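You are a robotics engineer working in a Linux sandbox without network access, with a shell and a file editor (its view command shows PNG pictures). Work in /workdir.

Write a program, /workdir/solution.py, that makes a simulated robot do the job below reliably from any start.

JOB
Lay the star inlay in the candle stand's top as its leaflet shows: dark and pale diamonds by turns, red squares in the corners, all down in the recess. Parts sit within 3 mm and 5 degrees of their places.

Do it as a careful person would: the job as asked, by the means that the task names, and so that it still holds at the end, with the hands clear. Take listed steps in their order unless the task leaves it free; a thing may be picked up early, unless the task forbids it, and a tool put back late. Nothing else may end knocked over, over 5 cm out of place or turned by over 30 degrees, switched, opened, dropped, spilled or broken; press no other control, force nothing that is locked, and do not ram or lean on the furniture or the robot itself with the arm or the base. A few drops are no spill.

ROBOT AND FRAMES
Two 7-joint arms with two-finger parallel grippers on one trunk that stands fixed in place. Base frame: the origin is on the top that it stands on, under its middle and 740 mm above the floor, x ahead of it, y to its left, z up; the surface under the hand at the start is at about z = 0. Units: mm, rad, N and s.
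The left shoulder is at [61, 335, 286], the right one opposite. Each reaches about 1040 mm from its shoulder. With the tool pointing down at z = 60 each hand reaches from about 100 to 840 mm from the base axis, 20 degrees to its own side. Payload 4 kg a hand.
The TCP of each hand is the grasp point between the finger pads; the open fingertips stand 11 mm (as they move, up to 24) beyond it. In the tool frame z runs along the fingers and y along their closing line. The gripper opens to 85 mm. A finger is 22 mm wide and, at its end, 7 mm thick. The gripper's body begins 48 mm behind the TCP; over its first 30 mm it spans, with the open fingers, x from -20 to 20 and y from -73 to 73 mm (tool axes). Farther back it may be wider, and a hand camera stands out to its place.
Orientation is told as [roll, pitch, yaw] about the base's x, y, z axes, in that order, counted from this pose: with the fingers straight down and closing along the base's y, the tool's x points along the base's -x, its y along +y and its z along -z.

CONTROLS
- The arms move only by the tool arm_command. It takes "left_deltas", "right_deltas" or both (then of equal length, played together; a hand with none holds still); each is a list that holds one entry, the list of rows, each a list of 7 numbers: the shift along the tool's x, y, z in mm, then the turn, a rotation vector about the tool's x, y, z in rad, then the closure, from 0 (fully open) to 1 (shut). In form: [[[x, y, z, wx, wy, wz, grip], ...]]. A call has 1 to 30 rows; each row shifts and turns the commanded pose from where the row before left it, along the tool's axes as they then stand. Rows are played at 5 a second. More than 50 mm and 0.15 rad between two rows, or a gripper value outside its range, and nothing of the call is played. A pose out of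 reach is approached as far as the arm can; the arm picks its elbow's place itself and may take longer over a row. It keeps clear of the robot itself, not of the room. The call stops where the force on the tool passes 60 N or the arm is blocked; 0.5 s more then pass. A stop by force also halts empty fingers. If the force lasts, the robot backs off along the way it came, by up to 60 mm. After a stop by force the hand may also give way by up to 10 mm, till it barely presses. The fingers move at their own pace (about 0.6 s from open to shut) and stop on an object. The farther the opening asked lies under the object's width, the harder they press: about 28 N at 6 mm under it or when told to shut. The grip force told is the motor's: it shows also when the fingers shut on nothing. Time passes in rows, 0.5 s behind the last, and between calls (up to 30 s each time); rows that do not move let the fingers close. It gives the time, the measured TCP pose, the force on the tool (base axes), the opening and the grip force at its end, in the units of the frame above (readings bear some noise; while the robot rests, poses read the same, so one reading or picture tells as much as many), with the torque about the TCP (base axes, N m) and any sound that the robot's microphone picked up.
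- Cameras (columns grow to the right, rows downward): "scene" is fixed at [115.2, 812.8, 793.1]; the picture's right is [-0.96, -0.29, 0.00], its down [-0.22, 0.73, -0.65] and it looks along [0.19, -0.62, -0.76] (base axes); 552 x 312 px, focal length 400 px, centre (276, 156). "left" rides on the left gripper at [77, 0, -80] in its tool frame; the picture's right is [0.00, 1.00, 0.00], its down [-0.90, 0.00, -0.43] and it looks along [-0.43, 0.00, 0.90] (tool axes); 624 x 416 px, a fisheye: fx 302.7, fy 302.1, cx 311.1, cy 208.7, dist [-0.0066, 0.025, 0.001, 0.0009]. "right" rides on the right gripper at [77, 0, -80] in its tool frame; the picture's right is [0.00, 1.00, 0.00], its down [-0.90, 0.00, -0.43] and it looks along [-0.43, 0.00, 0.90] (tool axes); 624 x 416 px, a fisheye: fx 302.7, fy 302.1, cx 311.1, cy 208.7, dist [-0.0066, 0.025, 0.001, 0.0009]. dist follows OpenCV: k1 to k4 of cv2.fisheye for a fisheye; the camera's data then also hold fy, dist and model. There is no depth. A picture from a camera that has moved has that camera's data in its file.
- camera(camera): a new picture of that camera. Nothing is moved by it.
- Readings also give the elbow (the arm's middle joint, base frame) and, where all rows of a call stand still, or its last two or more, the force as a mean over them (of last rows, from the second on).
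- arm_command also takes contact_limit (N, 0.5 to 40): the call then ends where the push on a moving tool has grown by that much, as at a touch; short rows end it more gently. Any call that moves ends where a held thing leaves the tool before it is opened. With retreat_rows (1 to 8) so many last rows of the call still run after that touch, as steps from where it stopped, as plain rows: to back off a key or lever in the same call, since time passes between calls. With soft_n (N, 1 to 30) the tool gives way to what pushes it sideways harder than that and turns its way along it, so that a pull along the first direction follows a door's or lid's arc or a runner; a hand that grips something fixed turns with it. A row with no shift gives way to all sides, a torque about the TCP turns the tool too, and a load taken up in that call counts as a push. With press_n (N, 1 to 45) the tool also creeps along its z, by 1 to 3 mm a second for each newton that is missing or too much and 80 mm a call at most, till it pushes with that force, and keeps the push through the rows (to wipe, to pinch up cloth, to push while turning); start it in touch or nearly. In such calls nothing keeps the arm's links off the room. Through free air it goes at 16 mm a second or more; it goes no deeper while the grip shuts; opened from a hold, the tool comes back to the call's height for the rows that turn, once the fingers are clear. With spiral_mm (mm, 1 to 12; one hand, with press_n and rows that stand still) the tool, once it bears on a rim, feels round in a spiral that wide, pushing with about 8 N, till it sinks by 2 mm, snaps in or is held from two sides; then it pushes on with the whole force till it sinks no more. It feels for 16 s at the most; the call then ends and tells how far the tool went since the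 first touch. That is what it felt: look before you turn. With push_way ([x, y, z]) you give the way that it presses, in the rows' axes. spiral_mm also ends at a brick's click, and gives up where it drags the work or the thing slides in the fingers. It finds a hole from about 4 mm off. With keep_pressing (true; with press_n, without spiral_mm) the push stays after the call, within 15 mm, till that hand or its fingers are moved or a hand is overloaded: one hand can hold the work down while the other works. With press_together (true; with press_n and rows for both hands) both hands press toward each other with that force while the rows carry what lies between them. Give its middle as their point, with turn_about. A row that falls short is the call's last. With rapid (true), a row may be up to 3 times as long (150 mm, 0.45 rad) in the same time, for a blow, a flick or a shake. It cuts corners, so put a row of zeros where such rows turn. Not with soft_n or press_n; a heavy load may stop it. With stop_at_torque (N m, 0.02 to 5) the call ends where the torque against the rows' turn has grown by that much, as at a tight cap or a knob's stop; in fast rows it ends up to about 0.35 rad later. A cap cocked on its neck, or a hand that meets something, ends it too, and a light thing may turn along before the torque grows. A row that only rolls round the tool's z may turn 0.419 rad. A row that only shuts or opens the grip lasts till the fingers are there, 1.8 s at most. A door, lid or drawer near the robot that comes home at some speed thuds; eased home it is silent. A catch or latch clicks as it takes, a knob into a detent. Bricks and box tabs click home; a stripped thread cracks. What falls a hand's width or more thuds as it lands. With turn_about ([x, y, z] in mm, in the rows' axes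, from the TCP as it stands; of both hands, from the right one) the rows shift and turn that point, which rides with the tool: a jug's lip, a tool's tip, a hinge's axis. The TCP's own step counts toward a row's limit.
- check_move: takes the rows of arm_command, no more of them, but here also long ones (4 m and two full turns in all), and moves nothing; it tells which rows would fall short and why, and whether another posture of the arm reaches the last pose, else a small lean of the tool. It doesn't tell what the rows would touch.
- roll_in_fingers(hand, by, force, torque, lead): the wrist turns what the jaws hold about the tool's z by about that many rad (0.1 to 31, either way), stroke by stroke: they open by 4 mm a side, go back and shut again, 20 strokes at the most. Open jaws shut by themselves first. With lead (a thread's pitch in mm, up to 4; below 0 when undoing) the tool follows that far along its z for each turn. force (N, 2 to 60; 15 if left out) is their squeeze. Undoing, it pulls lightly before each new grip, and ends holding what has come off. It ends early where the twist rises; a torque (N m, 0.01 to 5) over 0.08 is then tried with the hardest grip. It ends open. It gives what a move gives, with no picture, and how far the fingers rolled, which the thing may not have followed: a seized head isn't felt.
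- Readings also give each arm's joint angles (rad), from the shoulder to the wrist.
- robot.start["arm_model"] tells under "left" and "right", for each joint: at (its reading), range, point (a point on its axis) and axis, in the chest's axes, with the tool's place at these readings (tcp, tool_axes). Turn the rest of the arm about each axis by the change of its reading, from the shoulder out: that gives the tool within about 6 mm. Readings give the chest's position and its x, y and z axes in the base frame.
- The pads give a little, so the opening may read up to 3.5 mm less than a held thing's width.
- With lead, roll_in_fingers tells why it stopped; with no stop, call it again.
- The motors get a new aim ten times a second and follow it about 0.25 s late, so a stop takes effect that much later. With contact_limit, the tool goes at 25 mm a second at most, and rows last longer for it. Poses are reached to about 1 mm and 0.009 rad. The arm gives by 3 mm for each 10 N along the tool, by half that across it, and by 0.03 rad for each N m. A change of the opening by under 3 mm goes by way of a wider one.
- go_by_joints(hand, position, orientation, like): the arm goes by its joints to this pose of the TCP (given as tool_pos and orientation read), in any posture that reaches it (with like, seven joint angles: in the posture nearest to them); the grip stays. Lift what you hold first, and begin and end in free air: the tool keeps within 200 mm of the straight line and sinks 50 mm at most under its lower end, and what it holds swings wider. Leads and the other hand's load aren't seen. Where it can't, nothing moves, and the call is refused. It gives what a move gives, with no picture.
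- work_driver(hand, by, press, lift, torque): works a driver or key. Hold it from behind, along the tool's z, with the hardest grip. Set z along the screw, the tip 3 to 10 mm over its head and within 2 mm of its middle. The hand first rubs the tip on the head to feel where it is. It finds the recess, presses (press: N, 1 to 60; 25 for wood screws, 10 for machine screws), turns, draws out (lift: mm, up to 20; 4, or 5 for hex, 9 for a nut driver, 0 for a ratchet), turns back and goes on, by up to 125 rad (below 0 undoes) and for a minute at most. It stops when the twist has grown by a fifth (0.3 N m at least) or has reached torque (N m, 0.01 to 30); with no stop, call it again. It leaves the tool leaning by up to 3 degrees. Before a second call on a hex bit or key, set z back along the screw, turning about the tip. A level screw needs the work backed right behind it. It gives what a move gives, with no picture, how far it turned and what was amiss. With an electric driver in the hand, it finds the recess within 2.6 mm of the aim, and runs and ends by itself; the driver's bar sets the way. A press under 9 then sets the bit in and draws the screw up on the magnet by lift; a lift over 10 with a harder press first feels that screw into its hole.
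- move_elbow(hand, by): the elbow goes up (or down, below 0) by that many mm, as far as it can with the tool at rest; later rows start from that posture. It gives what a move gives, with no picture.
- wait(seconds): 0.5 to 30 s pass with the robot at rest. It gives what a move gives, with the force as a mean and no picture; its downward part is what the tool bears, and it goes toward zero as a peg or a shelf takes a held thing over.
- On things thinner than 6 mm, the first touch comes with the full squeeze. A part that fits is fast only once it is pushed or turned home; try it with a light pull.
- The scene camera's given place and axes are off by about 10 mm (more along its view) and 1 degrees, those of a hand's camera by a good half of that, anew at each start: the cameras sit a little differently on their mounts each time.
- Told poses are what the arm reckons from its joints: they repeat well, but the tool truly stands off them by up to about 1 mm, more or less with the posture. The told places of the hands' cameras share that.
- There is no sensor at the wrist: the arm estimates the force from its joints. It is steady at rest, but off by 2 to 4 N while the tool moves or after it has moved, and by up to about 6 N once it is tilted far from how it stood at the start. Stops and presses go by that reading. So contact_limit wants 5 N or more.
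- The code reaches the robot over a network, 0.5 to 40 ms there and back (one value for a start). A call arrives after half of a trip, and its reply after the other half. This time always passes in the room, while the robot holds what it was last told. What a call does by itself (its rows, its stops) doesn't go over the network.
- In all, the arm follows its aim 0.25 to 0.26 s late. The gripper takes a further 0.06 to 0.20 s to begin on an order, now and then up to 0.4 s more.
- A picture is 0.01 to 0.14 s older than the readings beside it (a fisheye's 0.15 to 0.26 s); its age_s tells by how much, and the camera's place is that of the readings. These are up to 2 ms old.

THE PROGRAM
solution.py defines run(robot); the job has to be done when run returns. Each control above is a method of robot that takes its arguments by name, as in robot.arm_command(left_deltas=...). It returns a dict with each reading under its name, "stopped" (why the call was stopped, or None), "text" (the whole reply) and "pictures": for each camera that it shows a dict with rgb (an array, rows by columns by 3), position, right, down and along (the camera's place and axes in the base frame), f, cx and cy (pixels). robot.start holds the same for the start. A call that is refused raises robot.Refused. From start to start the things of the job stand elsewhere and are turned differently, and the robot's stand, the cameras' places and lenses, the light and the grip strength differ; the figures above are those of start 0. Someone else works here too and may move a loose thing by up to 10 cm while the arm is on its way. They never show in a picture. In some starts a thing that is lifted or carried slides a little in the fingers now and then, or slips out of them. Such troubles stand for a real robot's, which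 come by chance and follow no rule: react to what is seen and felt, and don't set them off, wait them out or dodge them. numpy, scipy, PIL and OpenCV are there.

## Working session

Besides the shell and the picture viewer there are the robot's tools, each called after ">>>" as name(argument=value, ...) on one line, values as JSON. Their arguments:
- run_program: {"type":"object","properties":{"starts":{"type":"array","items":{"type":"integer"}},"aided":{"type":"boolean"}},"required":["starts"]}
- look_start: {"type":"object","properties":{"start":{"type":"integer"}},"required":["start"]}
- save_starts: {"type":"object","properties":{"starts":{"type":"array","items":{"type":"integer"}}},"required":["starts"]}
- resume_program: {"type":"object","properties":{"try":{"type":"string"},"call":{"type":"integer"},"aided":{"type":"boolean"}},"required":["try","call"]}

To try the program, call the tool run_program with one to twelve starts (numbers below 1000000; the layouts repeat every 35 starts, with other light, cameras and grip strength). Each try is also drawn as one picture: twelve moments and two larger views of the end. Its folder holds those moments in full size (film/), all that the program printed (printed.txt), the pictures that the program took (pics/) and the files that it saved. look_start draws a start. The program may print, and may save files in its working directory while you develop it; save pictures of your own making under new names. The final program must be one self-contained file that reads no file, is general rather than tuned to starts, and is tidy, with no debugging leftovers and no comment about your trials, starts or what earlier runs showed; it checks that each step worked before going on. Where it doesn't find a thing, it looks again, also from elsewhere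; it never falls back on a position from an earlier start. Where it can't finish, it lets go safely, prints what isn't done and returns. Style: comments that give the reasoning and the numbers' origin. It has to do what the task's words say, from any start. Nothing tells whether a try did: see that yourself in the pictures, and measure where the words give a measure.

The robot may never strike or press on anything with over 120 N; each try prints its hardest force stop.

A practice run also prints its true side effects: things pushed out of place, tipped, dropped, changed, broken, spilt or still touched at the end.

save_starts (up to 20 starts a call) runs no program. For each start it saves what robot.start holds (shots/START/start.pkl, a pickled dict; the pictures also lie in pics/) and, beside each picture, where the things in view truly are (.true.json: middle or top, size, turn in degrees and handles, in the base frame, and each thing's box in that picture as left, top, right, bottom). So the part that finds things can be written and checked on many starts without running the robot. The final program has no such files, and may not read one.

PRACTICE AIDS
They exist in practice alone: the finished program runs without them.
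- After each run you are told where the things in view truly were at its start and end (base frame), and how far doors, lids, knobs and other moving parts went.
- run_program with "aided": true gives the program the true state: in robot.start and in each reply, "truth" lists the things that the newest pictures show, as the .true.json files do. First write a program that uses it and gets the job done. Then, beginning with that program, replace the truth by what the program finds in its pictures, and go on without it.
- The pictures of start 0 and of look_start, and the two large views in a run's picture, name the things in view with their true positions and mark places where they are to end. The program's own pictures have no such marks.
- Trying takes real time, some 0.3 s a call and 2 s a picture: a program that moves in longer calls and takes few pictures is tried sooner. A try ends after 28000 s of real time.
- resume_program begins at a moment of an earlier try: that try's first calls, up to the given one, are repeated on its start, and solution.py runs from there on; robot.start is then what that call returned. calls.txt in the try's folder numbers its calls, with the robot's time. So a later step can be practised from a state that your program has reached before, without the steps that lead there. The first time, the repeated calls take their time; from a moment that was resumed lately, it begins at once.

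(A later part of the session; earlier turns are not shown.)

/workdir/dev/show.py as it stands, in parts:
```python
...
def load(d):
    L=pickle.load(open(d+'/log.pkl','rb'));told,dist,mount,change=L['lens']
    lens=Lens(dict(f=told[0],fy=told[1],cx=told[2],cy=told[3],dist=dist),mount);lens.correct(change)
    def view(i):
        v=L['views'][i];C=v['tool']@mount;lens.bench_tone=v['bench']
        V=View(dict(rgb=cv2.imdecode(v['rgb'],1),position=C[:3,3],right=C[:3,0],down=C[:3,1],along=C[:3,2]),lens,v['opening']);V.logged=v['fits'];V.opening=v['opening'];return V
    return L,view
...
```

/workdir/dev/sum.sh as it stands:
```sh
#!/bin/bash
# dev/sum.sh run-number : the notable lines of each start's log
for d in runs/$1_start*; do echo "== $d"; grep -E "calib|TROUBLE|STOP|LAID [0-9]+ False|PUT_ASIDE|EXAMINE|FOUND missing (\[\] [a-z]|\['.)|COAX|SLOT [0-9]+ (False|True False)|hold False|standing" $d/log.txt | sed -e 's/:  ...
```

>>> run_program(starts=[44,46,47,48,50,51])

```text
start 44: the program ran to its end; ended at 609 s after 423 calls; force stops 0; side effects: none; picture: runs/024_start44/film.png
truly, at the start (base frame, mm): candle stand top middle [226.0, 564.0, 14.0], turned -91.0 degrees; walnut diamond middle [7.0, 702.0, 7.0], turned -149.0 degrees; holly diamond middle [154.0, 738.0, 7.0], turned -164.0 degrees; walnut diamond middle [306.0, 723.0, 7.0], turned -5.0 degrees; holly diamond middle [269.0, 800.0, 7.0], turned 52.0 degrees; walnut diamond middle [30.0, 497.0, 7.0], turned -98.0 degrees; holly diamond middle [294.0, 249.0, 7.0], turned 6.0 degrees; walnut diamond middle [337.0, 329.0, 7.0], turned -166.0 degrees; holly diamond middle [212.0, 349.0, 7.0], turned 21.0 degrees; padauk square middle [373.0, 840.0, 7.0], turned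 -86.0 degrees; padauk square middle [411.0, 772.0, 7.0], turned -111.0 degrees; padauk square middle [422.0, 310.0, 7.0], turned -20.0 degrees; padauk square middle [389.0, 239.0, 7.0], turned 104.0 degrees; spray gun leaflet middle [569.0, -60.0, 133.0], turned -90.0 degrees; retaining ring middle [297.0, 185.0, 12.0], turned -90.0 degrees; air cap middle [233.0, 142.0, 18.0], turned -90.0 degrees
truly, at the end (base frame, mm): candle stand top middle [226.0, 564.0, 14.0], turned -91.0 degrees; walnut diamond middle [211.0, 601.0, 26.0], turned 112.0 degrees; holly diamond middle [262.0, 549.0, 26.0], turned 157.0 degrees; walnut diamond middle [263.0, 579.0, 26.0], turned 22.0 degrees; holly diamond middle [242.0, 600.0, 26.0], turned 68.0 degrees; walnut diamond middle [189.0, 549.0, 26.0], turned -158.0 degrees; holly diamond middle [211.0, 529.0, 26.0], turned 67.0 degrees; walnut diamond middle [241.0, 527.0, 26.0], turned -69.0 degrees; holly diamond middle [191.0, 580.0, 26.0], turned -23.0 degrees; padauk square middle [175.0, 513.0, 26.0], turned -1.0 degrees; padauk square middle [278.0, 615.0, 26.0], turned -91.0 degrees; padauk square middle [176.0, 616.0, 26.0], turned 89.0 degrees; padauk square middle [277.0, 512.0, 26.0], turned 179.0 degrees; inlay leaflet middle [566.0, 541.0, 133.0], turned -91.0 degrees; fluid nozzle middle [223.0, 215.0, 11.0], turned -90.0 degrees; air baffle middle [155.0, 215.0, 5.0], turned -90.0 degrees
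truly, parts that move: right pull-out support slides from 0 (shut) to 260 (open) mm: 0 at the start, 0 to 0 on the way, 0 at the end
Looking again: the fingers missed a dark diamond.
Looking again: a dark diamond has slid in the fingers.
The star is laid.
END t=609 cpu=64 laid 12 views 92 mem 230

start 46: the program ran to its end; ended at 486 s after 341 calls; force stops 0; side effects: none; picture: runs/024_start46/film.png
truly, at the start (base frame, mm): candle stand top middle [319.0, 131.0, 14.0], turned -177.0 degrees; walnut diamond middle [272.0, 421.0, 7.0], turned 105.0 degrees; holly diamond middle [191.0, 302.0, 7.0], turned 18.0 degrees; walnut diamond middle [321.0, 326.0, 7.0], turned -8.0 degrees; holly diamond middle [362.0, 410.0, 7.0], turned -94.0 degrees; walnut diamond middle [248.0, -41.0, 7.0], turned 12.0 degrees; holly diamond middle [261.0, -114.0, 7.0], turned -18.0 degrees; walnut diamond middle [364.0, -133.0, 7.0], turned 89.0 degrees; holly diamond middle [361.0, -29.0, 7.0], turned -12.0 degrees; padauk square middle [527.0, 381.0, 7.0], turned -43.0 degrees; padauk square middle [437.0, 299.0, 7.0], turned 14.0 degrees; padauk square middle [432.0, -96.0, 7.0], turned 5.0 degrees; padauk square middle [523.0, -172.0, 7.0], turned 98.0 degrees; inlay leaflet middle [599.0, 95.0, 133.0], turned -84.0 degrees; retaining ring middle [347.0, -215.0, 12.0], turned -90.0 degrees; fluid nozzle middle [273.0, -185.0, 11.0], turned -90.0 degrees
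truly, at the end (base frame, mm): candle stand top middle [319.0, 131.0, 14.0], turned -177.0 degrees; walnut diamond middle [283.0, 114.0, 26.0], turned 25.0 degrees; holly diamond middle [283.0, 144.0, 26.0], turned -21.0 degrees; walnut diamond middle [302.0, 167.0, 26.0], turned -64.0 degrees; holly diamond middle [332.0, 167.0, 26.0], turned -110.0 degrees; walnut diamond middle [356.0, 148.0, 26.0], turned 26.0 degrees; holly diamond middle [307.0, 95.0, 26.0], turned 71.0 degrees; walnut diamond middle [337.0, 95.0, 26.0], turned 116.0 degrees; holly diamond middle [356.0, 117.0, 26.0], turned -20.0 degrees; padauk square middle [368.0, 184.0, 26.0], turned -87.0 degrees; padauk square middle [271.0, 77.0, 26.0], turned 3.0 degrees; padauk square middle [373.0, 82.0, 26.0], turned 3.0 degrees; padauk square middle [266.0, 180.0, 26.0], turned -177.0 degrees; inlay leaflet middle [599.0, 95.0, 133.0], turned -84.0 degrees; fluid nozzle middle [273.0, -185.0, 11.0], turned -90.0 degrees; air baffle middle [205.0, -185.0, 5.0], turned -90.0 degrees
truly, parts that move: right pull-out support slides from 0 (shut) to 260 (open) mm: 0 at the start, 0 to 0 on the way, 0 at the end
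The star is laid.
END t=486 cpu=47 laid 12 views 75 mem 229

start 47: the program ran to its end; ended at 529 s after 364 calls; force stops 0; side effects: none; picture: runs/024_start47/film.png
truly, at the start (base frame, mm): candle stand top middle [340.0, 495.0, 14.0], turned -90.0 degrees; walnut diamond middle [101.0, 625.0, 7.0], turned 32.0 degrees; holly diamond middle [225.0, 661.0, 7.0], turned 3.0 degrees; walnut diamond middle [362.0, 693.0, 7.0], turned 8.0 degrees; holly diamond middle [383.0, 761.0, 7.0], turned 2.0 degrees; walnut diamond middle [173.0, 336.0, 7.0], turned 121.0 degrees; holly diamond middle [268.0, 266.0, 7.0], turned -49.0 degrees; walnut diamond middle [364.0, 220.0, 7.0], turned 54.0 degrees; holly diamond middle [384.0, 303.0, 7.0], turned 12.0 degrees; padauk square middle [546.0, 763.0, 7.0], turned -127.0 degrees; padauk square middle [467.0, 716.0, 7.0], turned -64.0 degrees; padauk square middle [479.0, 253.0, 7.0], turned -80.0 degrees; padauk square middle [505.0, 170.0, 7.0], turned -12.0 degrees; inlay leaflet middle [619.0, 495.0, 133.0], turned -90.0 degrees; retaining ring middle [347.0, 135.0, 12.0], turned -90.0 degrees; air cap middle [283.0, 92.0, 18.0], turned -90.0 degrees
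truly, at the end (base frame, mm): candle stand top middle [340.0, 495.0, 14.0], turned -90.0 degrees; walnut diamond middle [325.0, 531.0, 26.0], turned -67.0 degrees; holly diamond middle [376.0, 479.0, 26.0], turned -22.0 degrees; walnut diamond middle [377.0, 510.0, 26.0], turned 23.0 degrees; holly diamond middle [305.0, 509.0, 26.0], turned -23.0 degrees; walnut diamond middle [303.0, 480.0, 26.0], turned -158.0 degrees; holly diamond middle [325.0, 459.0, 26.0], turned 68.0 degrees; walnut diamond middle [355.0, 458.0, 26.0], turned 113.0 degrees; holly diamond middle [355.0, 531.0, 26.0], turned 68.0 degrees; padauk square middle [289.0, 444.0, 26.0], turned 90.0 degrees; padauk square middle [289.0, 546.0, 26.0], turned -90.0 degrees; padauk square middle [391.0, 546.0, 26.0], turned 0.0 degrees; padauk square middle [391.0, 443.0, 26.0], turned 90.0 degrees; inlay leaflet middle [620.0, 492.0, 133.0], turned -90.0 degrees; fluid nozzle middle [273.0, 165.0, 11.0], turned -90.0 degrees; retaining ring middle [347.0, 135.0, 12.0], turned -90.0 degrees
truly, parts that move: right pull-out support slides from 0 (shut) to 260 (open) mm: 0 at the start, 0 to 0 on the way, 0 at the end
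Looking again: the fingers missed a dark diamond.
The star is laid.
END t=528 cpu=57 laid 12 views 83 mem 228

start 48: the program ran to its end; ended at 549 s after 367 calls; force stops 0; side effects: none; picture: runs/024_start48/film.png
truly, at the start (base frame, mm): candle stand top middle [340.0, 495.0, 14.0], turned -90.0 degrees; walnut diamond middle [90.0, 710.0, 7.0], turned -90.0 degrees; holly diamond middle [302.0, 754.0, 7.0], turned -110.0 degrees; walnut diamond middle [347.0, 675.0, 7.0], turned -5.0 degrees; holly diamond middle [416.0, 762.0, 7.0], turned 57.0 degrees; walnut diamond middle [168.0, 293.0, 7.0], turned 73.0 degrees; holly diamond middle [263.0, 236.0, 7.0], turned 105.0 degrees; walnut diamond middle [353.0, 255.0, 7.0], turned -143.0 degrees; holly diamond middle [378.0, 340.0, 7.0], turned -166.0 degrees; padauk square middle [520.0, 787.0, 7.0], turned -62.0 degrees; padauk square middle [451.0, 655.0, 7.0], turned 64.0 degrees; padauk square middle [470.0, 303.0, 7.0], turned -148.0 degrees; padauk square middle [433.0, 130.0, 7.0], turned 68.0 degrees; retaining ring middle [347.0, 135.0, 12.0], turned -90.0 degrees; air cap middle [283.0, 92.0, 18.0], turned -90.0 degrees; fluid nozzle middle [273.0, 165.0, 11.0], turned -90.0 degrees
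truly, at the end (base frame, mm): candle stand top middle [340.0, 495.0, 14.0], turned -90.0 degrees; walnut diamond middle [377.0, 510.0, 26.0], turned -157.0 degrees; holly diamond middle [355.0, 530.0, 26.0], turned -112.0 degrees; walnut diamond middle [356.0, 458.0, 26.0], turned -67.0 degrees; holly diamond middle [326.0, 459.0, 26.0], turned 68.0 degrees; walnut diamond middle [303.0, 480.0, 26.0], turned -157.0 degrees; holly diamond middle [304.0, 509.0, 26.0], turned 157.0 degrees; walnut diamond middle [325.0, 531.0, 26.0], turned -67.0 degrees; holly diamond middle [377.0, 480.0, 26.0], turned -23.0 degrees; padauk square middle [289.0, 444.0, 26.0], turned -180.0 degrees; padauk square middle [392.0, 546.0, 26.0], turned 90.0 degrees; padauk square middle [289.0, 546.0, 26.0], turned -90.0 degrees; padauk square middle [392.0, 444.0, 26.0], turned 90.0 degrees; inlay leaflet middle [619.0, 495.0, 133.0], turned -90.0 degrees; fluid nozzle middle [273.0, 165.0, 11.0], turned -90.0 degrees; air baffle middle [205.0, 165.0, 5.0], turned -90.0 degrees
truly, parts that move: right pull-out support slides from 0 (shut) to 260 (open) mm: 0 at the start, 0 to 0 on the way, 0 at the end
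Looking again: a red square is no longer where it was.
The star is laid.
END t=549 cpu=57 laid 12 views 82 mem 227

start 50: the program ran to its end; ended at 795 s after 530 calls; force stops 0; side effects: none; picture: runs/024_start50/film.png
truly, at the start (base frame, mm): candle stand top middle [340.0, 495.0, 14.0], turned -90.0 degrees; walnut diamond middle [100.0, 662.0, 7.0], turned -115.0 degrees; holly diamond middle [243.0, 689.0, 7.0], turned -150.0 degrees; walnut diamond middle [354.0, 673.0, 7.0], turned 19.0 degrees; holly diamond middle [344.0, 777.0, 7.0], turned 78.0 degrees; walnut diamond middle [94.0, 407.0, 7.0], turned 180.0 degrees; holly diamond middle [188.0, 242.0, 7.0], turned -15.0 degrees; walnut diamond middle [416.0, 235.0, 7.0], turned -5.0 degrees; holly diamond middle [309.0, 308.0, 7.0], turned 8.0 degrees; padauk square middle [521.0, 786.0, 7.0], turned -113.0 degrees; padauk square middle [467.0, 718.0, 7.0], turned -93.0 degrees; padauk square middle [457.0, 306.0, 7.0], turned -17.0 degrees; padauk square middle [428.0, 127.0, 7.0], turned 135.0 degrees; retaining ring middle [347.0, 135.0, 12.0], turned -90.0 degrees; air cap middle [283.0, 92.0, 18.0], turned -90.0 degrees; fluid nozzle middle [273.0, 165.0, 11.0], turned -90.0 degrees
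truly, at the end (base frame, mm): candle stand top middle [340.0, 495.0, 14.0], turned -90.0 degrees; walnut diamond middle [325.0, 531.0, 26.0], turned 112.0 degrees; holly diamond middle [376.0, 481.0, 26.0], turned 158.0 degrees; walnut diamond middle [355.0, 458.0, 26.0], turned -68.0 degrees; holly diamond middle [354.0, 530.0, 26.0], turned 67.0 degrees; walnut diamond middle [303.0, 480.0, 26.0], turned -157.0 degrees; holly diamond middle [304.0, 510.0, 26.0], turned 157.0 degrees; walnut diamond middle [377.0, 510.0, 26.0], turned 23.0 degrees; holly diamond middle [325.0, 461.0, 26.0], turned 68.0 degrees; padauk square middle [289.0, 444.0, 26.0], turned 0.0 degrees; padauk square middle [391.0, 546.0, 26.0], turned -90.0 degrees; padauk square middle [391.0, 444.0, 26.0], turned 0.0 degrees; padauk square middle [289.0, 546.0, 26.0], turned -90.0 degrees; inlay leaflet middle [619.0, 508.0, 133.0], turned -90.0 degrees; fluid nozzle middle [273.0, 165.0, 11.0], turned -90.0 degrees; air baffle middle [205.0, 165.0, 5.0], turned -90.0 degrees
truly, parts that move: right pull-out support slides from 0 (shut) to 260 (open) mm: 0 at the start, 0 to 0 on the way, 0 at the end
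Looking again: a red square slipped out of the fingers.
Looking again: a dark diamond has slid in the fingers.
Looking again: a dark diamond slipped out of the fingers.
Looking again: the hand can't get at a dark diamond.
Looking again: a dark diamond slipped out of the fingers.
Looking again: a pale diamond has slid in the fingers.
The star is laid.
END t=795 cpu=101 laid 12 views 120 mem 229

start 51: the program ran to its end; ended at 516 s after 363 calls; force stops 0; side effects: none; picture: runs/024_start51/film.png
truly, at the start (base frame, mm): candle stand top middle [263.0, 144.0, 14.0], turned 177.0 degrees; walnut diamond middle [173.0, 389.0, 7.0], turned -13.0 degrees; holly diamond middle [207.0, 318.0, 7.0], turned -12.0 degrees; walnut diamond middle [304.0, 315.0, 7.0], turned -164.0 degrees; holly diamond middle [266.0, 420.0, 7.0], turned 120.0 degrees; walnut diamond middle [224.0, -29.0, 7.0], turned -24.0 degrees; holly diamond middle [209.0, -115.0, 7.0], turned -21.0 degrees; walnut diamond middle [309.0, -120.0, 7.0], turned -6.0 degrees; holly diamond middle [319.0, -44.0, 7.0], turned 135.0 degrees; padauk square middle [369.0, 409.0, 7.0], turned 60.0 degrees; padauk square middle [396.0, 341.0, 7.0], turned -95.0 degrees; padauk square middle [401.0, -29.0, 7.0], turned -85.0 degrees; padauk square middle [445.0, -204.0, 7.0], turned -171.0 degrees; inlay leaflet middle [555.0, 115.0, 133.0], turned -86.0 degrees; retaining ring middle [297.0, -215.0, 12.0], turned -90.0 degrees; right pull-out support middle [349.0, 562.0, -54.0], slid to 0.0 (shut 0.0, open 260.0)
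truly, at the end (base frame, mm): candle stand top middle [263.0, 144.0, 14.0], turned 177.0 degrees; walnut diamond middle [249.0, 181.0, 26.0], turned -71.0 degrees; holly diamond middle [228.0, 161.0, 26.0], turned -26.0 degrees; walnut diamond middle [225.0, 130.0, 26.0], turned -161.0 degrees; holly diamond middle [278.0, 178.0, 26.0], turned 65.0 degrees; walnut diamond middle [300.0, 157.0, 26.0], turned 20.0 degrees; holly diamond middle [298.0, 127.0, 26.0], turned -26.0 degrees; walnut diamond middle [276.0, 106.0, 26.0], turned -70.0 degrees; holly diamond middle [247.0, 109.0, 26.0], turned 65.0 degrees; padauk square middle [209.0, 95.0, 26.0], turned -3.0 degrees; padauk square middle [316.0, 192.0, 26.0], turned -93.0 degrees; padauk square middle [311.0, 90.0, 26.0], turned -93.0 degrees; padauk square middle [214.0, 198.0, 26.0], turned -93.0 degrees; inlay leaflet middle [555.0, 115.0, 133.0], turned -86.0 degrees; fluid nozzle middle [223.0, -185.0, 11.0], turned -90.0 degrees; air baffle middle [155.0, -185.0, 5.0], turned -90.0 degrees
truly, parts that move: right pull-out support slides from 0 (shut) to 260 (open) mm: 0 at the start, 0 to 0 on the way, 0 at the end
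The star is laid.
END t=516 cpu=53 laid 12 views 81 mem 229
```

```bash
cd /workdir && dev/sum.sh 024; ls shots | tr '\n' ' '; python3 - <<'E'
import json,glob
for s in (12,13,15):
    for f in glob.glob(f'shots/{s}/**/*.true.json',recursive=True):
        d=json.load(open(f))
        d=d if isinstance(d,list) else d.get('things',d)
        for t in d:
            if 'leaflet' in str(t): print(s,f,t)
E
```

```text
== runs/024_start44
  54.3 calib [ -6.08  -0.65   1.9   -3.72 -16.92   3.19   2.25   1.36  -1.1   -5.32] (225.5 563.6 23.8 y-0.9 t0.1) dis 0.30
 238.1 TROUBLE the fingers missed a dark diamond (11.1 707.6 29.6 y-127.0 t0.1)
 257.4 EXAMINE [  5.54 703.26  13.  ]
 298.6 TROUBLE a dark diamond has slid in the fingers (214.8 593.9 88.1 y134.2 t0.5)
 299.6 PUT_ASIDE
== runs/024_start46
  55.7 calib [-1.77  2.32 -0.74 -4.25  5.22 -5.59 -0.02 -0.8  -0.27 -3.44] (319.8 130.5 24.0 y2.7 t0.1) dis 0.20
== runs/024_start47
  55.0 calib [  7.27   1.03   1.95  -5.   -10.61 -15.56  -0.     0.4   -0.02  -4.82] (340.7 494.8 23.9 y-0.1 t0.0) dis 0.27
 221.3 TROUBLE the fingers missed a dark diamond (355.0 689.1 29.1 y-149.5 t0.2)
 240.6 EXAMINE [361.3  693.05  12.99]
== runs/024_start48
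  56.9 calib [ 0.9  -2.32  7.18 -3.26 -3.95 -2.31  0.31 -0.46  0.78 -3.96] (340.5 495.0 24.0 y0.1 t0.1) dis 0.25
 102.5 TROUBLE a red square is no longer where it was (468.7 300.2 82.7 y32.4 t0.0)
 122.1 EXAMINE [471.81 302.46  13.  ]
== runs/024_start50
  56.5 calib [ 5.32 -0.75  5.09  1.37  3.67  5.05 -0.33 -1.74  0.37 -4.16] (339.7 494.2 23.9 y-0.1 t0.0) dis 0.17
 109.0 STOP stopped in row 9 (left hand): the held thing left the tool; the commanded pose is now the measured one (427.6 127.6 83.7 y45.0 t0.1) [-0.3, -1.3, -1.5]
 109.0 TROUBLE a red square slipped out of the fingers (427.6 127.6 83.7 y45.0 t0.1)
 126.6   standing red -1.00 False
 126.6   FOUND missing ['red'] 
 126.6 EXAMINE [427.56 127.55  83.74]
 337.2 TROUBLE a dark diamond has slid in the fingers (328.2 524.9 89.0 y134.5 t0.3)
 338.1 PUT_ASIDE
 347.1 STOP stopped in row 14 (left hand) (107.5 739.4 37.1 y172.2 t0.1) [0.8, -0.7, 5.7]
 348.5 STOP stopped in row 4 (left hand) (106.6 739.2 37.1 y172.1 t0.3) [-0.5, -1.2, 3.0]
 348.5 TROUBLE a dark diamond slipped out of the fingers (106.6 739.2 37.1 y172.1 t0.3)
 368.6   standing dark 0.70 (379.1 489.0 36.5 y-35.6 t74.9)
 368.6   FOUND missing [] dR(379.1 489.0 36.5 y-35.6 t74.9)
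 368.6 EXAMINE [106.64 739.19  37.09]
 392.1   FOUND missing [] dR(379.1 489.0 36.5 y-35.6 t74.9)
 392.1 TROUBLE the hand can't get at a dark diamond (127.0 744.9 151.9 y-175.8 t5.9)
 477.8 STOP stopped in row 8 (left hand): the held thing left the tool; the commanded pose is now the measured one (123.6 420.5 83.0 y23.4 t34.2) [-1.3, 0.2, 0.2]
 477.8 TROUBLE a dark diamond slipped out of the fingers (123.6 420.5 83.0 y23.4 t34.2)
 504.3 EXAMINE [123.57 420.54  83.03]
 610.3 TROUBLE a pale diamond has slid in the fingers (354.2 525.5 56.6 y88.8 t0.4)
 611.2 PUT_ASIDE
== runs/024_start51
  57.8 calib [-1.   -3.53  8.16 -1.83 -3.85 -5.13  1.52 -0.23  0.36 -2.43] (261.9 144.0 24.0 y-2.9 t0.0) dis 0.16
 268.8   hold False moved [ 0.05  0.54 -0.01] sup 0.32 n12 at [-7.79  0.76 20.3 ] bias [-0.16 -0.88 -0.12]
 271.2 PUT_ASIDE
0 1 10 11 12 13 14 15 16 17 18 19 2 20 21 22 23 24 25 26 27 28 29 3 30 31 32 33 34 35 36 37 38 39 4 5 6 7 8 9 13 shots/13/pics/000_scene.true.json {'name': 'inlay leaflet', 'centre': [619.0, 495.0, 133.0], 'size': [420.0, 193.0, 265.0], 'yaw': -90.0, 'tilt': 0, 'foot_top_z': [0.0, 265.0], 'box': [129, 67, 262, 195]}
13 shots/13/pics/000_right.true.json {'name': 'inlay leaflet', 'centre': [619.0, 495.0, 133.0], 'size': [420.0, 193.0, 265.0], 'yaw': -90.0, 'tilt': 0, 'foot_top_z': [0.0, 265.0], 'box': [422, 218, 667, 436]}
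13 shots/13/pics/000_left.true.json {'name': 'inlay leaflet', 'centre': [619.0, 495.0, 133.0], 'size': [420.0, 193.0, 265.0], 'yaw': -90.0, 'tilt': 0, 'foot_top_z': [0.0, 265.0], 'box': [94, 194, 467, 420]}
```

```bash
cd /workdir && cat dev/src/e_room.py dev/src/f_grips.py
```

```text
# --------------------------------------------------------------------------------------
# Keeping clear of the room
# --------------------------------------------------------------------------------------

TALLEST = 330.0             # the leaflets stand 265 high, the furniture beside the bench 320
FARTHEST = 740.0            # the bench ends 680 to 730 ahead, and a wall stands behind it
OVER_WORK = 50.0            # clears a part that lies on laid ones (45), yet a fall is short


def rod(start, end, radius):
    """Balls that fill a rod."""
    middles = np.linspace(start, end, int(length(np.subtract(end, start)) / (0.6 * radius)) + 2)
    return np.c_[middles, np.full(len(middles), radius)]


def gaps(middles, radii, balls):
    """The least gap between each stack of balls and a set of standing ones."""
    squares = ((middles ** 2).sum(-1)[..., None] - 2 * middles @ balls[:, :3].T
               + (balls[:, :3] ** 2).sum(1))
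    return ((np.sqrt(np.abs(squares)) - balls[:, 3]).min(-1) - radii).min(-1)


class Room:
    """A floor plan with the height up to which something may stand in each cell. A line of
    sight that ends on the bare bench or on the work passes through free air, and all the
    rest counts as taken; so the leaflet and the furniture need not be recognised."""

    CELL = 5.0
    CORNER = np.array([-300.0, -1100.0])
    LEVELS = (0.0, 20.0, 45.0, 80.0, 130.0, 200.0)

    def __init__(self, hands):
        self.hands = hands
        self.xy = self.CORNER + self.CELL * np.moveaxis(np.mgrid[:250, :450], 0, -1)
        # The robot's middle post, with its foot and its plate.
        self.post = np.vstack([rod((0, 0, 0), (0, 0, 70), 57), rod((-85, 0, 92), (62, 0, 92), 42),
                               rod((0, 0, 110), (-90, 0, 400), 28)])
        self.forget()

    def forget(self):
        self.height = np.full(self.xy.shape[:2], TALLEST)
        self.green = np.zeros(self.xy.shape[:2], bool)      # where the bench itself was seen
        self.layers = None

    def at_level(self, z):
        return np.dstack([self.xy, np.full(self.xy.shape[:2], z)])

    def carve(self, view, top, parts):
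        """Takes in a picture. Gives the cells that lie in its frame, seen steeply enough to
        tell a part, and those that it shows to be bare or work."""
        green = likeness(view.tone, "bench") > 0.5
        bare = green.copy()
        if top is not None:
            round_top = view.covered([(block(260, 260, 1), raised(top, -RIM_HEIGHT))])
            bare |= (likeness(view.tone, "pad") > 0.5) & round_top
            bare |= view.covered([(TOP, top)] + parts)
        hand = view.covered(view.hand)
        # Closing bridges the blurred rims of parts and the bench's scratches; opening then
        # drops chance specks of the bench's colour on other things.
        bare = cv2.morphologyEx(np.uint8(bare & ~hand), cv2.MORPH_CLOSE, np.ones((7, 7)))
        bare = np.float32(cv2.morphologyEx(bare, cv2.MORPH_OPEN, np.ones((7, 7))))
        eye = view.camera[:3, 3]
        away = length(self.xy - eye[:2])
        for level in self.LEVELS[::-1]:
            pixels = view.project(self.at_level(level))
            framed = view.in_frame(pixels) & (away < 1.8 * (eye[2] - level))
            free = framed & (view.sample(bare, pixels) > 0.9)
            self.height[free & (self.height > level)] = level
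        self.green |= free & (view.sample(np.float32(green), pixels) > 0.9)
        self.layers = None
        return framed & (view.sample(np.float32(hand), pixels) == 0) & (away < 0.9 * eye[2]), free

    def clearance(self, points):
        """How far points lie from all that may stand on the bench; below zero inside it."""
        if self.layers is None:
            self.layers = []
            for level, upto in zip(self.LEVELS, self.LEVELS[1:] + (TALLEST,)):
                taken = cv2.morphologyEx(np.uint8(self.height > level), cv2.MORPH_OPEN, np.ones((3, 3)))
                outside, inside = (cv2.distanceTransform(m, cv2.DIST_L2, 5) for m in (1 - taken, taken))
                self.layers.append((upto, self.CELL * np.clip(outside - inside, -100, 100)))
        cells = np.round((points[..., :2] - self.CORNER) / self.CELL).astype(int)
        i, j = np.moveaxis(np.clip(cells, 0, np.array(self.height.shape) - 1), -1, 0)
        least = np.inf
        for upto, distances in self.layers:
            beside, above = distances[i, j], points[..., 2] - upto
            least = np.minimum(least, np.hypot(np.maximum(beside, 0), np.maximum(above, 0))
                               + np.minimum(np.maximum(beside, above), 0))
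        return least

    def risk(self, hand, q, opening):
        """What postures cost for their nearness to things. The wall and the robot's own parts
        are known, so touching them is ruled out. Unseen room may well be empty; it is only dear."""
        if len(q) > 300:        # in batches, to keep the arrays small
            return np.concatenate([self.risk(hand, batch, opening) for batch in np.array_split(q, len(q) // 150)])
        middles, radii = hand.chain.balls(q, opening)
        own = len(hand_balls(opening))
        standing = [self.post]
        for each in self.hands:
            shoulder = each.chain.shoulder
            column = np.vstack([rod(shoulder * (1, 1, 0), shoulder, 47), np.r_[shoulder, 62]])
            if each is hand:
                gap = gaps(middles[:, :own], radii[:own], column)
                continue
            theirs, their_radii = each.chain.balls(each.joints[None], FULL_OPENING)
            standing += [column, np.c_[theirs[0], their_radii]]
        gap = np.minimum(gap, gaps(middles, radii, np.vstack(standing)))
        upper_arm = length(middles[:, :own, None] - middles[:, None, -3:]) - radii[-1]
        gap = np.minimum(gap, (upper_arm.min(2) - radii[:own]).min(1))
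        gap = np.minimum(gap, FARTHEST + 20 - (middles[..., 0] + radii).max(1))
        # The robot's columns and post are in the plan too, but less exactly.
        free = self.clearance(middles) - radii
        for foot in [np.zeros(2)] + [each.chain.shoulder[:2] for each in self.hands]:
            free[length(middles[..., :2] - foot) < 85 + radii] = np.inf
        return (np.where(gap < 4, np.inf, (np.maximum(0, 30 - gap) / 18) ** 2)
                + (np.maximum(0, 12 - free.min(1)) / 14) ** 2)

    def postures(self, hand, targets, opening):
        """For each tool pose its best posture, with that one's cost and swivel."""
        swivels = np.radians([0, 12, -12, 25, -25, 40, -40, 60, -60])
        q, cost = hand.chain.solve(np.repeat(targets, len(swivels), 0), np.tile(swivels, len(targets)))
        fine = np.isfinite(cost)
        if fine.any():
            cost[fine] += self.risk(hand, q[fine], opening)
        choice = cost.reshape(len(targets), -1).argmin(1)
        best = choice + len(swivels) * np.arange(len(targets))
        return q[best], cost[best], swivels[choice]

    def legs(self, hand, starts, goals, opening, lowest):
        """The worst risk on each straight joint move, and its cost all told."""
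        shares = np.linspace(0, 1, 20)[:, None]
        q = (starts[:, None] + shares * (goals - starts)[:, None]).reshape(-1, 7)
        tool = hand.chain.tool_pose(q)
        tips = (tool[:, :3, 3] + 24 * tool[:, :3, 2]).reshape(-1, len(shares), 3)
        risk = np.minimum(self.risk(hand, q, opening), 1000).reshape(-1, len(shares))
        risk += (np.maximum(0, lowest - tips[..., 2]) / 3) ** 2
        travel = length(np.diff(tips, axis=1)).sum(1)
        return risk.max(1), (risk.max(1) + risk.mean(1) * travel / 150 + travel / 300
                             + np.abs(goals - starts).max(1) / 3)

    def way(self, hand, start, goal, opening, lowest, depth=2):
        """The postures to go through to the goal, with the fingertips above lowest: straight,
        or by the cheapest of a grid of detours."""
        ends = np.array([start, goal])
        worst, cost = self.legs(hand, ends[:1], ends[1:], opening, lowest)
        unavoidable = self.legs(hand, ends, ends, opening, lowest)[0].max()
        if worst[0] < unavoidable + 0.5:
            return [goal]
        if depth:
            along = hand.chain.tool_pose(start + np.array([[0.05], [0.5], [0.95]]) * (goal - start))
            offsets = itertools.product((0, -100, 100), (0, -100, 100), (0, 25, 110, 300))
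            vias = np.concatenate([pose(offset) @ along for offset in offsets])
            q, own, _ = self.postures(hand, vias, opening)
            q, own = q[np.isfinite(own)], own[np.isfinite(own)]
            if len(q):
                total = 0.2 * own + sum(self.legs(hand, *np.broadcast_arrays(*pair), opening, lowest)[1]
                                        for pair in ((start, q), (q, goal)))
                if total.min() < cost[0]:
                    via = q[total.argmin()]
                    return (self.way(hand, start, via, opening, lowest, depth - 1)
                            + self.way(hand, via, goal, opening, lowest, depth - 1))
        if worst[0] > unavoidable + 12:
            raise NoWay(f"the {hand.side} arm has no free way")
        return [goal]


# --------------------------------------------------------------------------------------
# Gripping a part by two opposite sides
# --------------------------------------------------------------------------------------

APPROACH_PLAY = 11.0        # the fingers come down this much wider than the part
RELEASE_PLAY = 6.0          # and let go by this much; a change under 3 would swing wider
# A laid part stands 8 over the rim, which the fingertips must clear. A pale diamond has
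# neighbours on both pairs of sides, so it falls the last bit: as far as it is gripped deep.
LAYING_DEPTH = {"red": 7.0, "dark": 7.0, "pale": 5.5}
MOVING_DEPTH = 9.5
SHALLOW_DEPTH = 5.0


def finger_points(opening):
    """Points (tool frame) on the ends of both fingers: 22 x 7 pads, then their holders."""
    tip, half = fingertip(opening), opening / 2
    points = [(x, half + y, tip - z) for x in np.linspace(-11, 11, 9) for y in (0, 7) for z in (0, 5)]
    points += [(x, half + y, tip - z) for x in (-11, 11) for y in (0, 3.5, 7) for z in (0, 10, 15, 21)]
    points += [(x, half + 15, tip - z) for x in (-12, 0, 12) for z in (12, 22)]
    return np.vstack([points, np.array(points) * (1, -1, 1)])


def in_poses(poses, points):
    """The points as carried by each of a stack of poses."""
    return np.einsum("nab,kb->nka", poses[:, :3, :3], points) + poses[:, None, :3, 3]


def gap_to_work(points, top, bodies):
    """How far points are from the bench, the top and these parts, at the least."""
    local = carry(inverse(top), points)
    rim = np.maximum(np.maximum(TOP.outside(local), inside_recess(local)), local[..., 2])
    floor = np.maximum(TOP.outside(local), local[..., 2] + RECESS_DEPTH)
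    gap = np.minimum(np.minimum(rim, floor), points[..., 2])
    middle = points.reshape(-1, 3).mean(0)
    reach = length(points - middle).max() + 60
    for shape, T in bodies:
        if length(T[:3, 3] - middle) < reach:
            local = carry(inverse(T), points)
            beyond = np.abs(local[..., 2] + THICKNESS / 2) - THICKNESS / 2
            gap = np.minimum(gap, np.maximum(shape.outside(local), beyond))
    return gap


def pad_area(kind, grips):
    """How many square mm of the pads face each other across the part, for tool poses in its frame."""
    x, z = np.mgrid[-10.5:11, 0.5:20].reshape(2, -1)
    held = True
    for side in (-1, 1):
        pad = np.c_[x, np.full(len(x), side * (WIDTH[kind] / 2 - 0.5)), fingertip(WIDTH[kind]) - z]
        points = in_poses(grips, pad)
        held &= (SHAPE[kind].outside(points) < 0) & (np.abs(points[..., 2] + THICKNESS / 2) < THICKNESS / 2)
    return held.sum(1)


def hand_gap(tools, openings, top, bodies):
    """The hand's least gap to the work at these tool poses, over these openings."""
    fingers = np.vstack([finger_points(opening) for opening in openings])
    balls = hand_balls(max(openings))
    balls = balls[balls[:, 2] < -50]
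    return np.minimum(gap_to_work(in_poses(tools, fingers), top, bodies).min(1),
                      (gap_to_work(in_poses(tools, balls[:, :3]), top, bodies) - balls[:, 3]).min(1) - 4)


def leaning_grip(closing, width, depth, tilt, shift):
    """The tool's pose in a part's frame. The tool may lean about its closing line, which
    keeps the pads flat on the sides and brings places near the arm's foot into reach, and
    it may sit off the middle. depth is that of the fingertips' lower corners."""
    y = np.r_[closing, 0]
    upright = np.c_[np.cross(y, -UP), y, -UP]
    axes = upright @ turn((0, tilt, 0))
    tip = shift * upright[:, 0] - (depth - 11 * abs(np.sin(tilt))) * UP
    return pose(tip - fingertip(width) * axes[:, 2], axes)


def lean_cost(tilt):
    """A lean that lowers the camera gives it a flatter view, so it costs more."""
    return (5 if tilt < 0 else 2.5) * abs(tilt)


class Grips:
    """Ways to grip one kind of part: tool poses in its frame, and their costs."""

    def __init__(self, poses, costs, width, opening):
        self.poses, self.costs = np.array(poses), np.array(costs)
        self.width, self.opening = width, opening


def side_grips(kind, depth, tilts, shifts):
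    ways = list(itertools.product(SHAPE[kind].normals, np.radians(tilts), shifts))
    poses = np.array([leaning_grip(n, WIDTH[kind], depth, tilt, shift) for n, tilt, shift in ways])
    area = pad_area(kind, poses)
    costs = [lean_cost(tilt) + (shift / 14) ** 2 for _, tilt, shift in ways] + 3 * np.maximum(0, 1 - area / 70)
    return Grips(poses[area >= 25], costs[area >= 25], WIDTH[kind], WIDTH[kind] + APPROACH_PLAY)


def laying_grips(kind):
    """Grips to lay a part with. The shifts keep a dark diamond's inner finger off the square."""
    return side_grips(kind, LAYING_DEPTH[kind], (0, -10, 10, -18, 18, -26, 26, 34),
                      (0, 4, -4, 7.5, -7.5, 11, -11))


def moving_grips(kind):
    """Grips that only have to move a part out of an awkward place: deeper and leaning more,
    askew (the part turns as the fingers shut), shallow and narrow for one that lies among
    others in the recess and, for a diamond, from tip to tip."""
    tilts = (0, -15, 15, -28, 28, -38, 40, 52)
    straight = side_grips(kind, MOVING_DEPTH, tilts, (0, 6, -6))
    skews = (-0.2, 0.2, -0.39, 0.39)
    askew = Grips(np.concatenate([flat_pose(0, 0, 0, skew) @ straight.poses for skew in skews]),
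                  np.concatenate([straight.costs + 1 + 3 * abs(skew) for skew in skews]),
                  straight.width, straight.opening + 12)
    shallow = side_grips(kind, SHALLOW_DEPTH, (0, -10, 10, -20, 20, 30), (0, 4, -4, 8, -8, 12, -12, 17, -17))
    kinds = [straight, askew, Grips(shallow.poses, shallow.costs + 1, shallow.width, shallow.width + RELEASE_PLAY)]
    if SHAPE[kind] is DIAMOND:
        ways = list(itertools.product(((1, 0), (-1, 0)), np.radians(tilts)))
        kinds.append(Grips([leaning_grip(n, 2 * TIP, MOVING_DEPTH, tilt, 7 * np.sin(tilt)) for n, tilt in ways],
                           [3 + lean_cost(tilt) for _, tilt in ways], 2 * TIP, FULL_OPENING))
    return kinds


def face_grips(kind):
    """Grips by the two faces, for a part that stands on edge. Its pose is known only to a few mm,
    so the fingers open wide; they reach 14 down from its upper side."""
    poses, costs = [], []
    for normal, closing, tilt in itertools.product(SHAPE[kind].normals, (UP, -UP), np.radians((0, -20, 20, 38))):
        up = np.r_[normal, 0]
        axes = np.c_[np.cross(closing, -up), closing, -up] @ turn((0, tilt, 0))
        tip = (WIDTH[kind] / 2 - 14) * up - THICKNESS / 2 * UP
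        poses.append(pose(tip - fingertip(THICKNESS) * axes[:, 2], axes))
        costs.append(lean_cost(tilt))
    return [Grips(poses, costs, THICKNESS, THICKNESS + play) for play in (30, 14)]


def touches():
    """Tool poses that set the shut fingertips' lowest edge on a point of a part's face, and their
    costs. A diamond has the most room for them along its length."""
    ways = list(itertools.product(np.arange(0, 6.2, np.pi / 4), np.radians((0, -15, 15, 30))))
    return Grips([leaning_grip((np.sin(yaw), np.cos(yaw)), 0, 0, tilt, 11 * np.sign(tilt)) for yaw, tilt in ways],
                 [lean_cost(tilt) + abs(np.sin(yaw)) / 2 for yaw, tilt in ways], 0.0, 0.0)


def backed_off(tools, by):
    """Tool poses raised by so much, along the tool's own line."""
    tools = np.array(tools)
    tools[..., :3, 3] += by * tools[..., :3, 2] / tools[..., 2:3, 2]
    return tools
```

```bash
cd /workdir && head -c 1500 runs/024_start47/calls.txt; ls runs/024_start47 | head -20; ls runs/024_start47/film; cat dev/log.py | head -60; python3 - <<'E'
import json,glob
for s in (12,15):
    for f in glob.glob(f'/workdir/shots/{s}/pics/*.true.json'):
        d=json.load(open(f))
        print(f,[ (t['name'],t['centre']) for t in (d if isinstance(d,list) else d['things']) if 'leaf' in t['name']])
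E
```

```text
1 3.1 s arm_command
2 4.0 s arm_command
3 6.0 s go_by_joints
4 7.9 s go_by_joints
5 9.8 s go_by_joints
6 12.1 s go_by_joints
7 16.0 s go_by_joints
8 16.9 s arm_command
9 16.9 s camera
10 19.2 s go_by_joints
11 21.0 s go_by_joints
12 22.7 s go_by_joints
13 23.7 s arm_command
14 23.7 s camera
15 26.1 s go_by_joints
16 27.8 s go_by_joints
17 29.5 s go_by_joints
18 30.5 s arm_command
19 30.5 s camera
20 34.5 s go_by_joints
21 37.9 s go_by_joints
22 38.8 s arm_command
23 38.9 s camera
24 42.0 s go_by_joints
25 44.5 s go_by_joints
26 47.0 s go_by_joints
27 47.9 s arm_command
28 48.0 s camera
29 50.4 s go_by_joints
30 52.2 s go_by_joints
31 54.1 s go_by_joints
32 55.0 s arm_command
33 55.0 s camera
34 67.5 s arm_command
35 69.2 s go_by_joints
36 71.1 s go_by_joints
37 72.0 s arm_command
38 72.1 s camera
39 73.5 s arm_command
40 76.1 s arm_command
41 77.0 s arm_command
42 77.9 s arm_command
43 78.0 s camera
44 80.4 s arm_command
45 82.3 s go_by_joints
46 84.2 s go_by_joints
47 85.1 s arm_command
48 85.2 s camera
49 86.4 s arm_command
50 88.7 s arm_command
51 88.7 s camera
52 90.1 s arm_command
53 91.1 s arm_command
54 93.2 s arm_command
55 93.2 s camera
56 96.3 s arm_command
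57 98.5 s go_by_joints
58 100.0 s go_by_joints
59 101.7 s go_by_joints
60 102.6 s arm_command
61 102.7 s camera
62 104.1 s arm_command
63 106.9 s arm_command
64 108.0 s arm_command
65 109.0 s arm_command
66 109.0 s camera
67 111.4 s arm_command
68 113.5 s go_by_joints
69 115.5 s go_by_joints
70 117.0 s go_by_joincalls.txt
film
film.png
log.pkl
log.txt
pics
printed.txt
solution.py
00_0s.png
01_26s.png
02_54s.png
03_86s.png
04_111s.png
05_141s.png
06_179s.png
07_230s.png
08_288s.png
09_361s.png
10_447s.png
11_529s.png
# ---- development logging (not part of the final program) ----
import pickle, time, traceback
np.set_printoptions(suppress=True, linewidth=200, precision=2)
_LOG = open('log.txt', 'w')
_S = {'job': None, 'views': [], 'n': 0}
def _t():
    j = _S['job']; return max(h.reading['t'] for h in j.hands) if j else 0
def _p(*a): print('%6.1f' % _t(), *a, file=_LOG, flush=True)
def _f(T): return '(%.1f %.1f %.1f y%.1f t%.1f)' % (*T[:3, 3], np.degrees(yaw_of(T)), np.degrees(tilt_of(T)))
def _wrap(cls, name, after=None, before=None):
    f = getattr(cls, name)
    def g(self, *a, **k):
        if before: before(self, *a, **k)
        r = f(self, *a, **k)
        if after: after(self, r, *a, **k)
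        return r
    setattr(cls, name, g)
def _look(self, v):
    v.id = len(_S['views']); v.fits = []; v.opening = self.opening
    _S['views'].append(dict(rgb=cv2.imencode('.png', np.uint8(v.rgb))[1], tool=v.tool, opening=v.opening, fits=v.fits, bench=v.bench_tone))
    _p('look', v.id, 'tool', _f(v.tool @ pose(axes=TOOL_DOWN)), 'w', self.opening)
_wrap(Hand, 'look', _look)
_wrap(Hand, 'play', lambda s, r, *a, **k: r or _p('STOP', s.reading['stopped'], _f(s.pose @ pose(axes=TOOL_DOWN)), s.reading[s.side + '_force']))
def _hop(s, r, q):
    if np.abs(s.joints - q).max() > 0.2: _p('HOP off', s.joints - q)
_wrap(Hand, 'hop', _hop)
_wrap(Hand, 'follow', None, lambda s, ps: len(ps) > 1 and _p('  via', [s.chain.tool_pose(q)[0][:3, 3].round().tolist() for q in ps]))
_fp = fit_pose
def fit_pose(views, edges_at, guess, doubt, searches=()):
    r = _fp(views, edges_at, guess, doubt, searches); _S.setdefault('fits', []).append(r)
    for view in views:
        if hasattr(view, 'fits') and r.count:
            e = edges_at(view, r.T); view.fits.append((e.surface, e.points, e.normals, r.T.copy(), r.support))
    return r
def _hold(s, r, view, kind, guess, across):
    f = _S['fits'][-1]; _p('  hold', s.measured, 'moved', (s.T - inverse(view.tool) @ guess)[:3, 3], 'sup %.2f n%d' % (f.support, f.count), 'at', s.T[:3, 3], 'bias', _S['job'].hand.bias[:3, 3])
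_wrap(Hold, '__init__', _hold)
def _kept(s, r, view):
    view.fits.append((s.crosswise.surface, s.crosswise.points, s.crosswise.normals, view.tool @ s.frame, r)); _p('  kept %.2f' % r)
_wrap(Hold, 'kept', _kept)
_ti = Trouble.__init__
def _trouble(s, m): _ti(s, m); _p('TROUBLE', m, _f(_S['job'].hand.pose @ pose(axes=TOOL_DOWN)))
Trouble.__init__ = _trouble
_cal = calibrate
def calibrate(lens, views, tops):
    r = _cal(lens, views, tops); _p('calib', lens.change * [1, 1, 1, 1e3, 1e3, 1e3, 1e3, 1, 1, 1e3], _f(r[0]), 'dis %.2f' % r[1]); return r
_wrap(Work, 'find_top', lambda s, r, *a, **k: _p('  find_top', r, s.top is not None and _f(s.top)))
_wrap(Work, 'track_top', lambda s, r, v, *a, **k: _p('  top', r, _f(s.top), 'sup %.2f n%d' % (v.fits[-1][4], len(v.fits[-1][1])) if v.fits else ''))
def _notice(s, r, v):
    k = ''.join(sorted(p.kind[0] for p in s.loose))
    if k != _S.get('k'): _p('  loose', ' '.join('%s(%.0f,%.0f,%.0f)' % (p.kind[0], *p.T[:3, 3]) for p in s.loose))
    _S['k'] = k
_wrap(Work, 'notice', _notice)
_wrap(Job, 'plan', lambda s, r, *a, **k: _p('PLAN', r.part.kind, _f(r.part.T), 'slot', r.slot, 'cost %.1f' % r.cost, 'tilt %.0f' % np.degrees(np.arcsin(r.grip[2, 0])), 'open %.0f' % r.grips.opening, 'q', r.posture))
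_wrap(Job, 'grip', lambda s, r, plan: _p('  picked', plan.slot, 'w', s.hand.opening, s.hand.reading[s.hand.side + '_finger_force']))
def _settle(s, r, place, within, back):
    m = step_between(s.work.top @ place, s.hand.pose @ s.held.T); _p('  settled', r, m[:3], 'rot', 1e3 * m[3:], 'F', s.hand.reading[s.hand.side + '_force'])
_wrap(Job, 'settle_at', _settle)
def _offs(s, slot):
    kind, P = SLOTS[slot]; out = []
/workdir/shots/12/pics/000_scene.true.json []
/workdir/shots/12/pics/000_right.true.json []
/workdir/shots/12/pics/000_left.true.json []
/workdir/shots/15/pics/000_scene.true.json []
/workdir/shots/15/pics/000_right.true.json []
/workdir/shots/15/pics/000_left.true.json []
```

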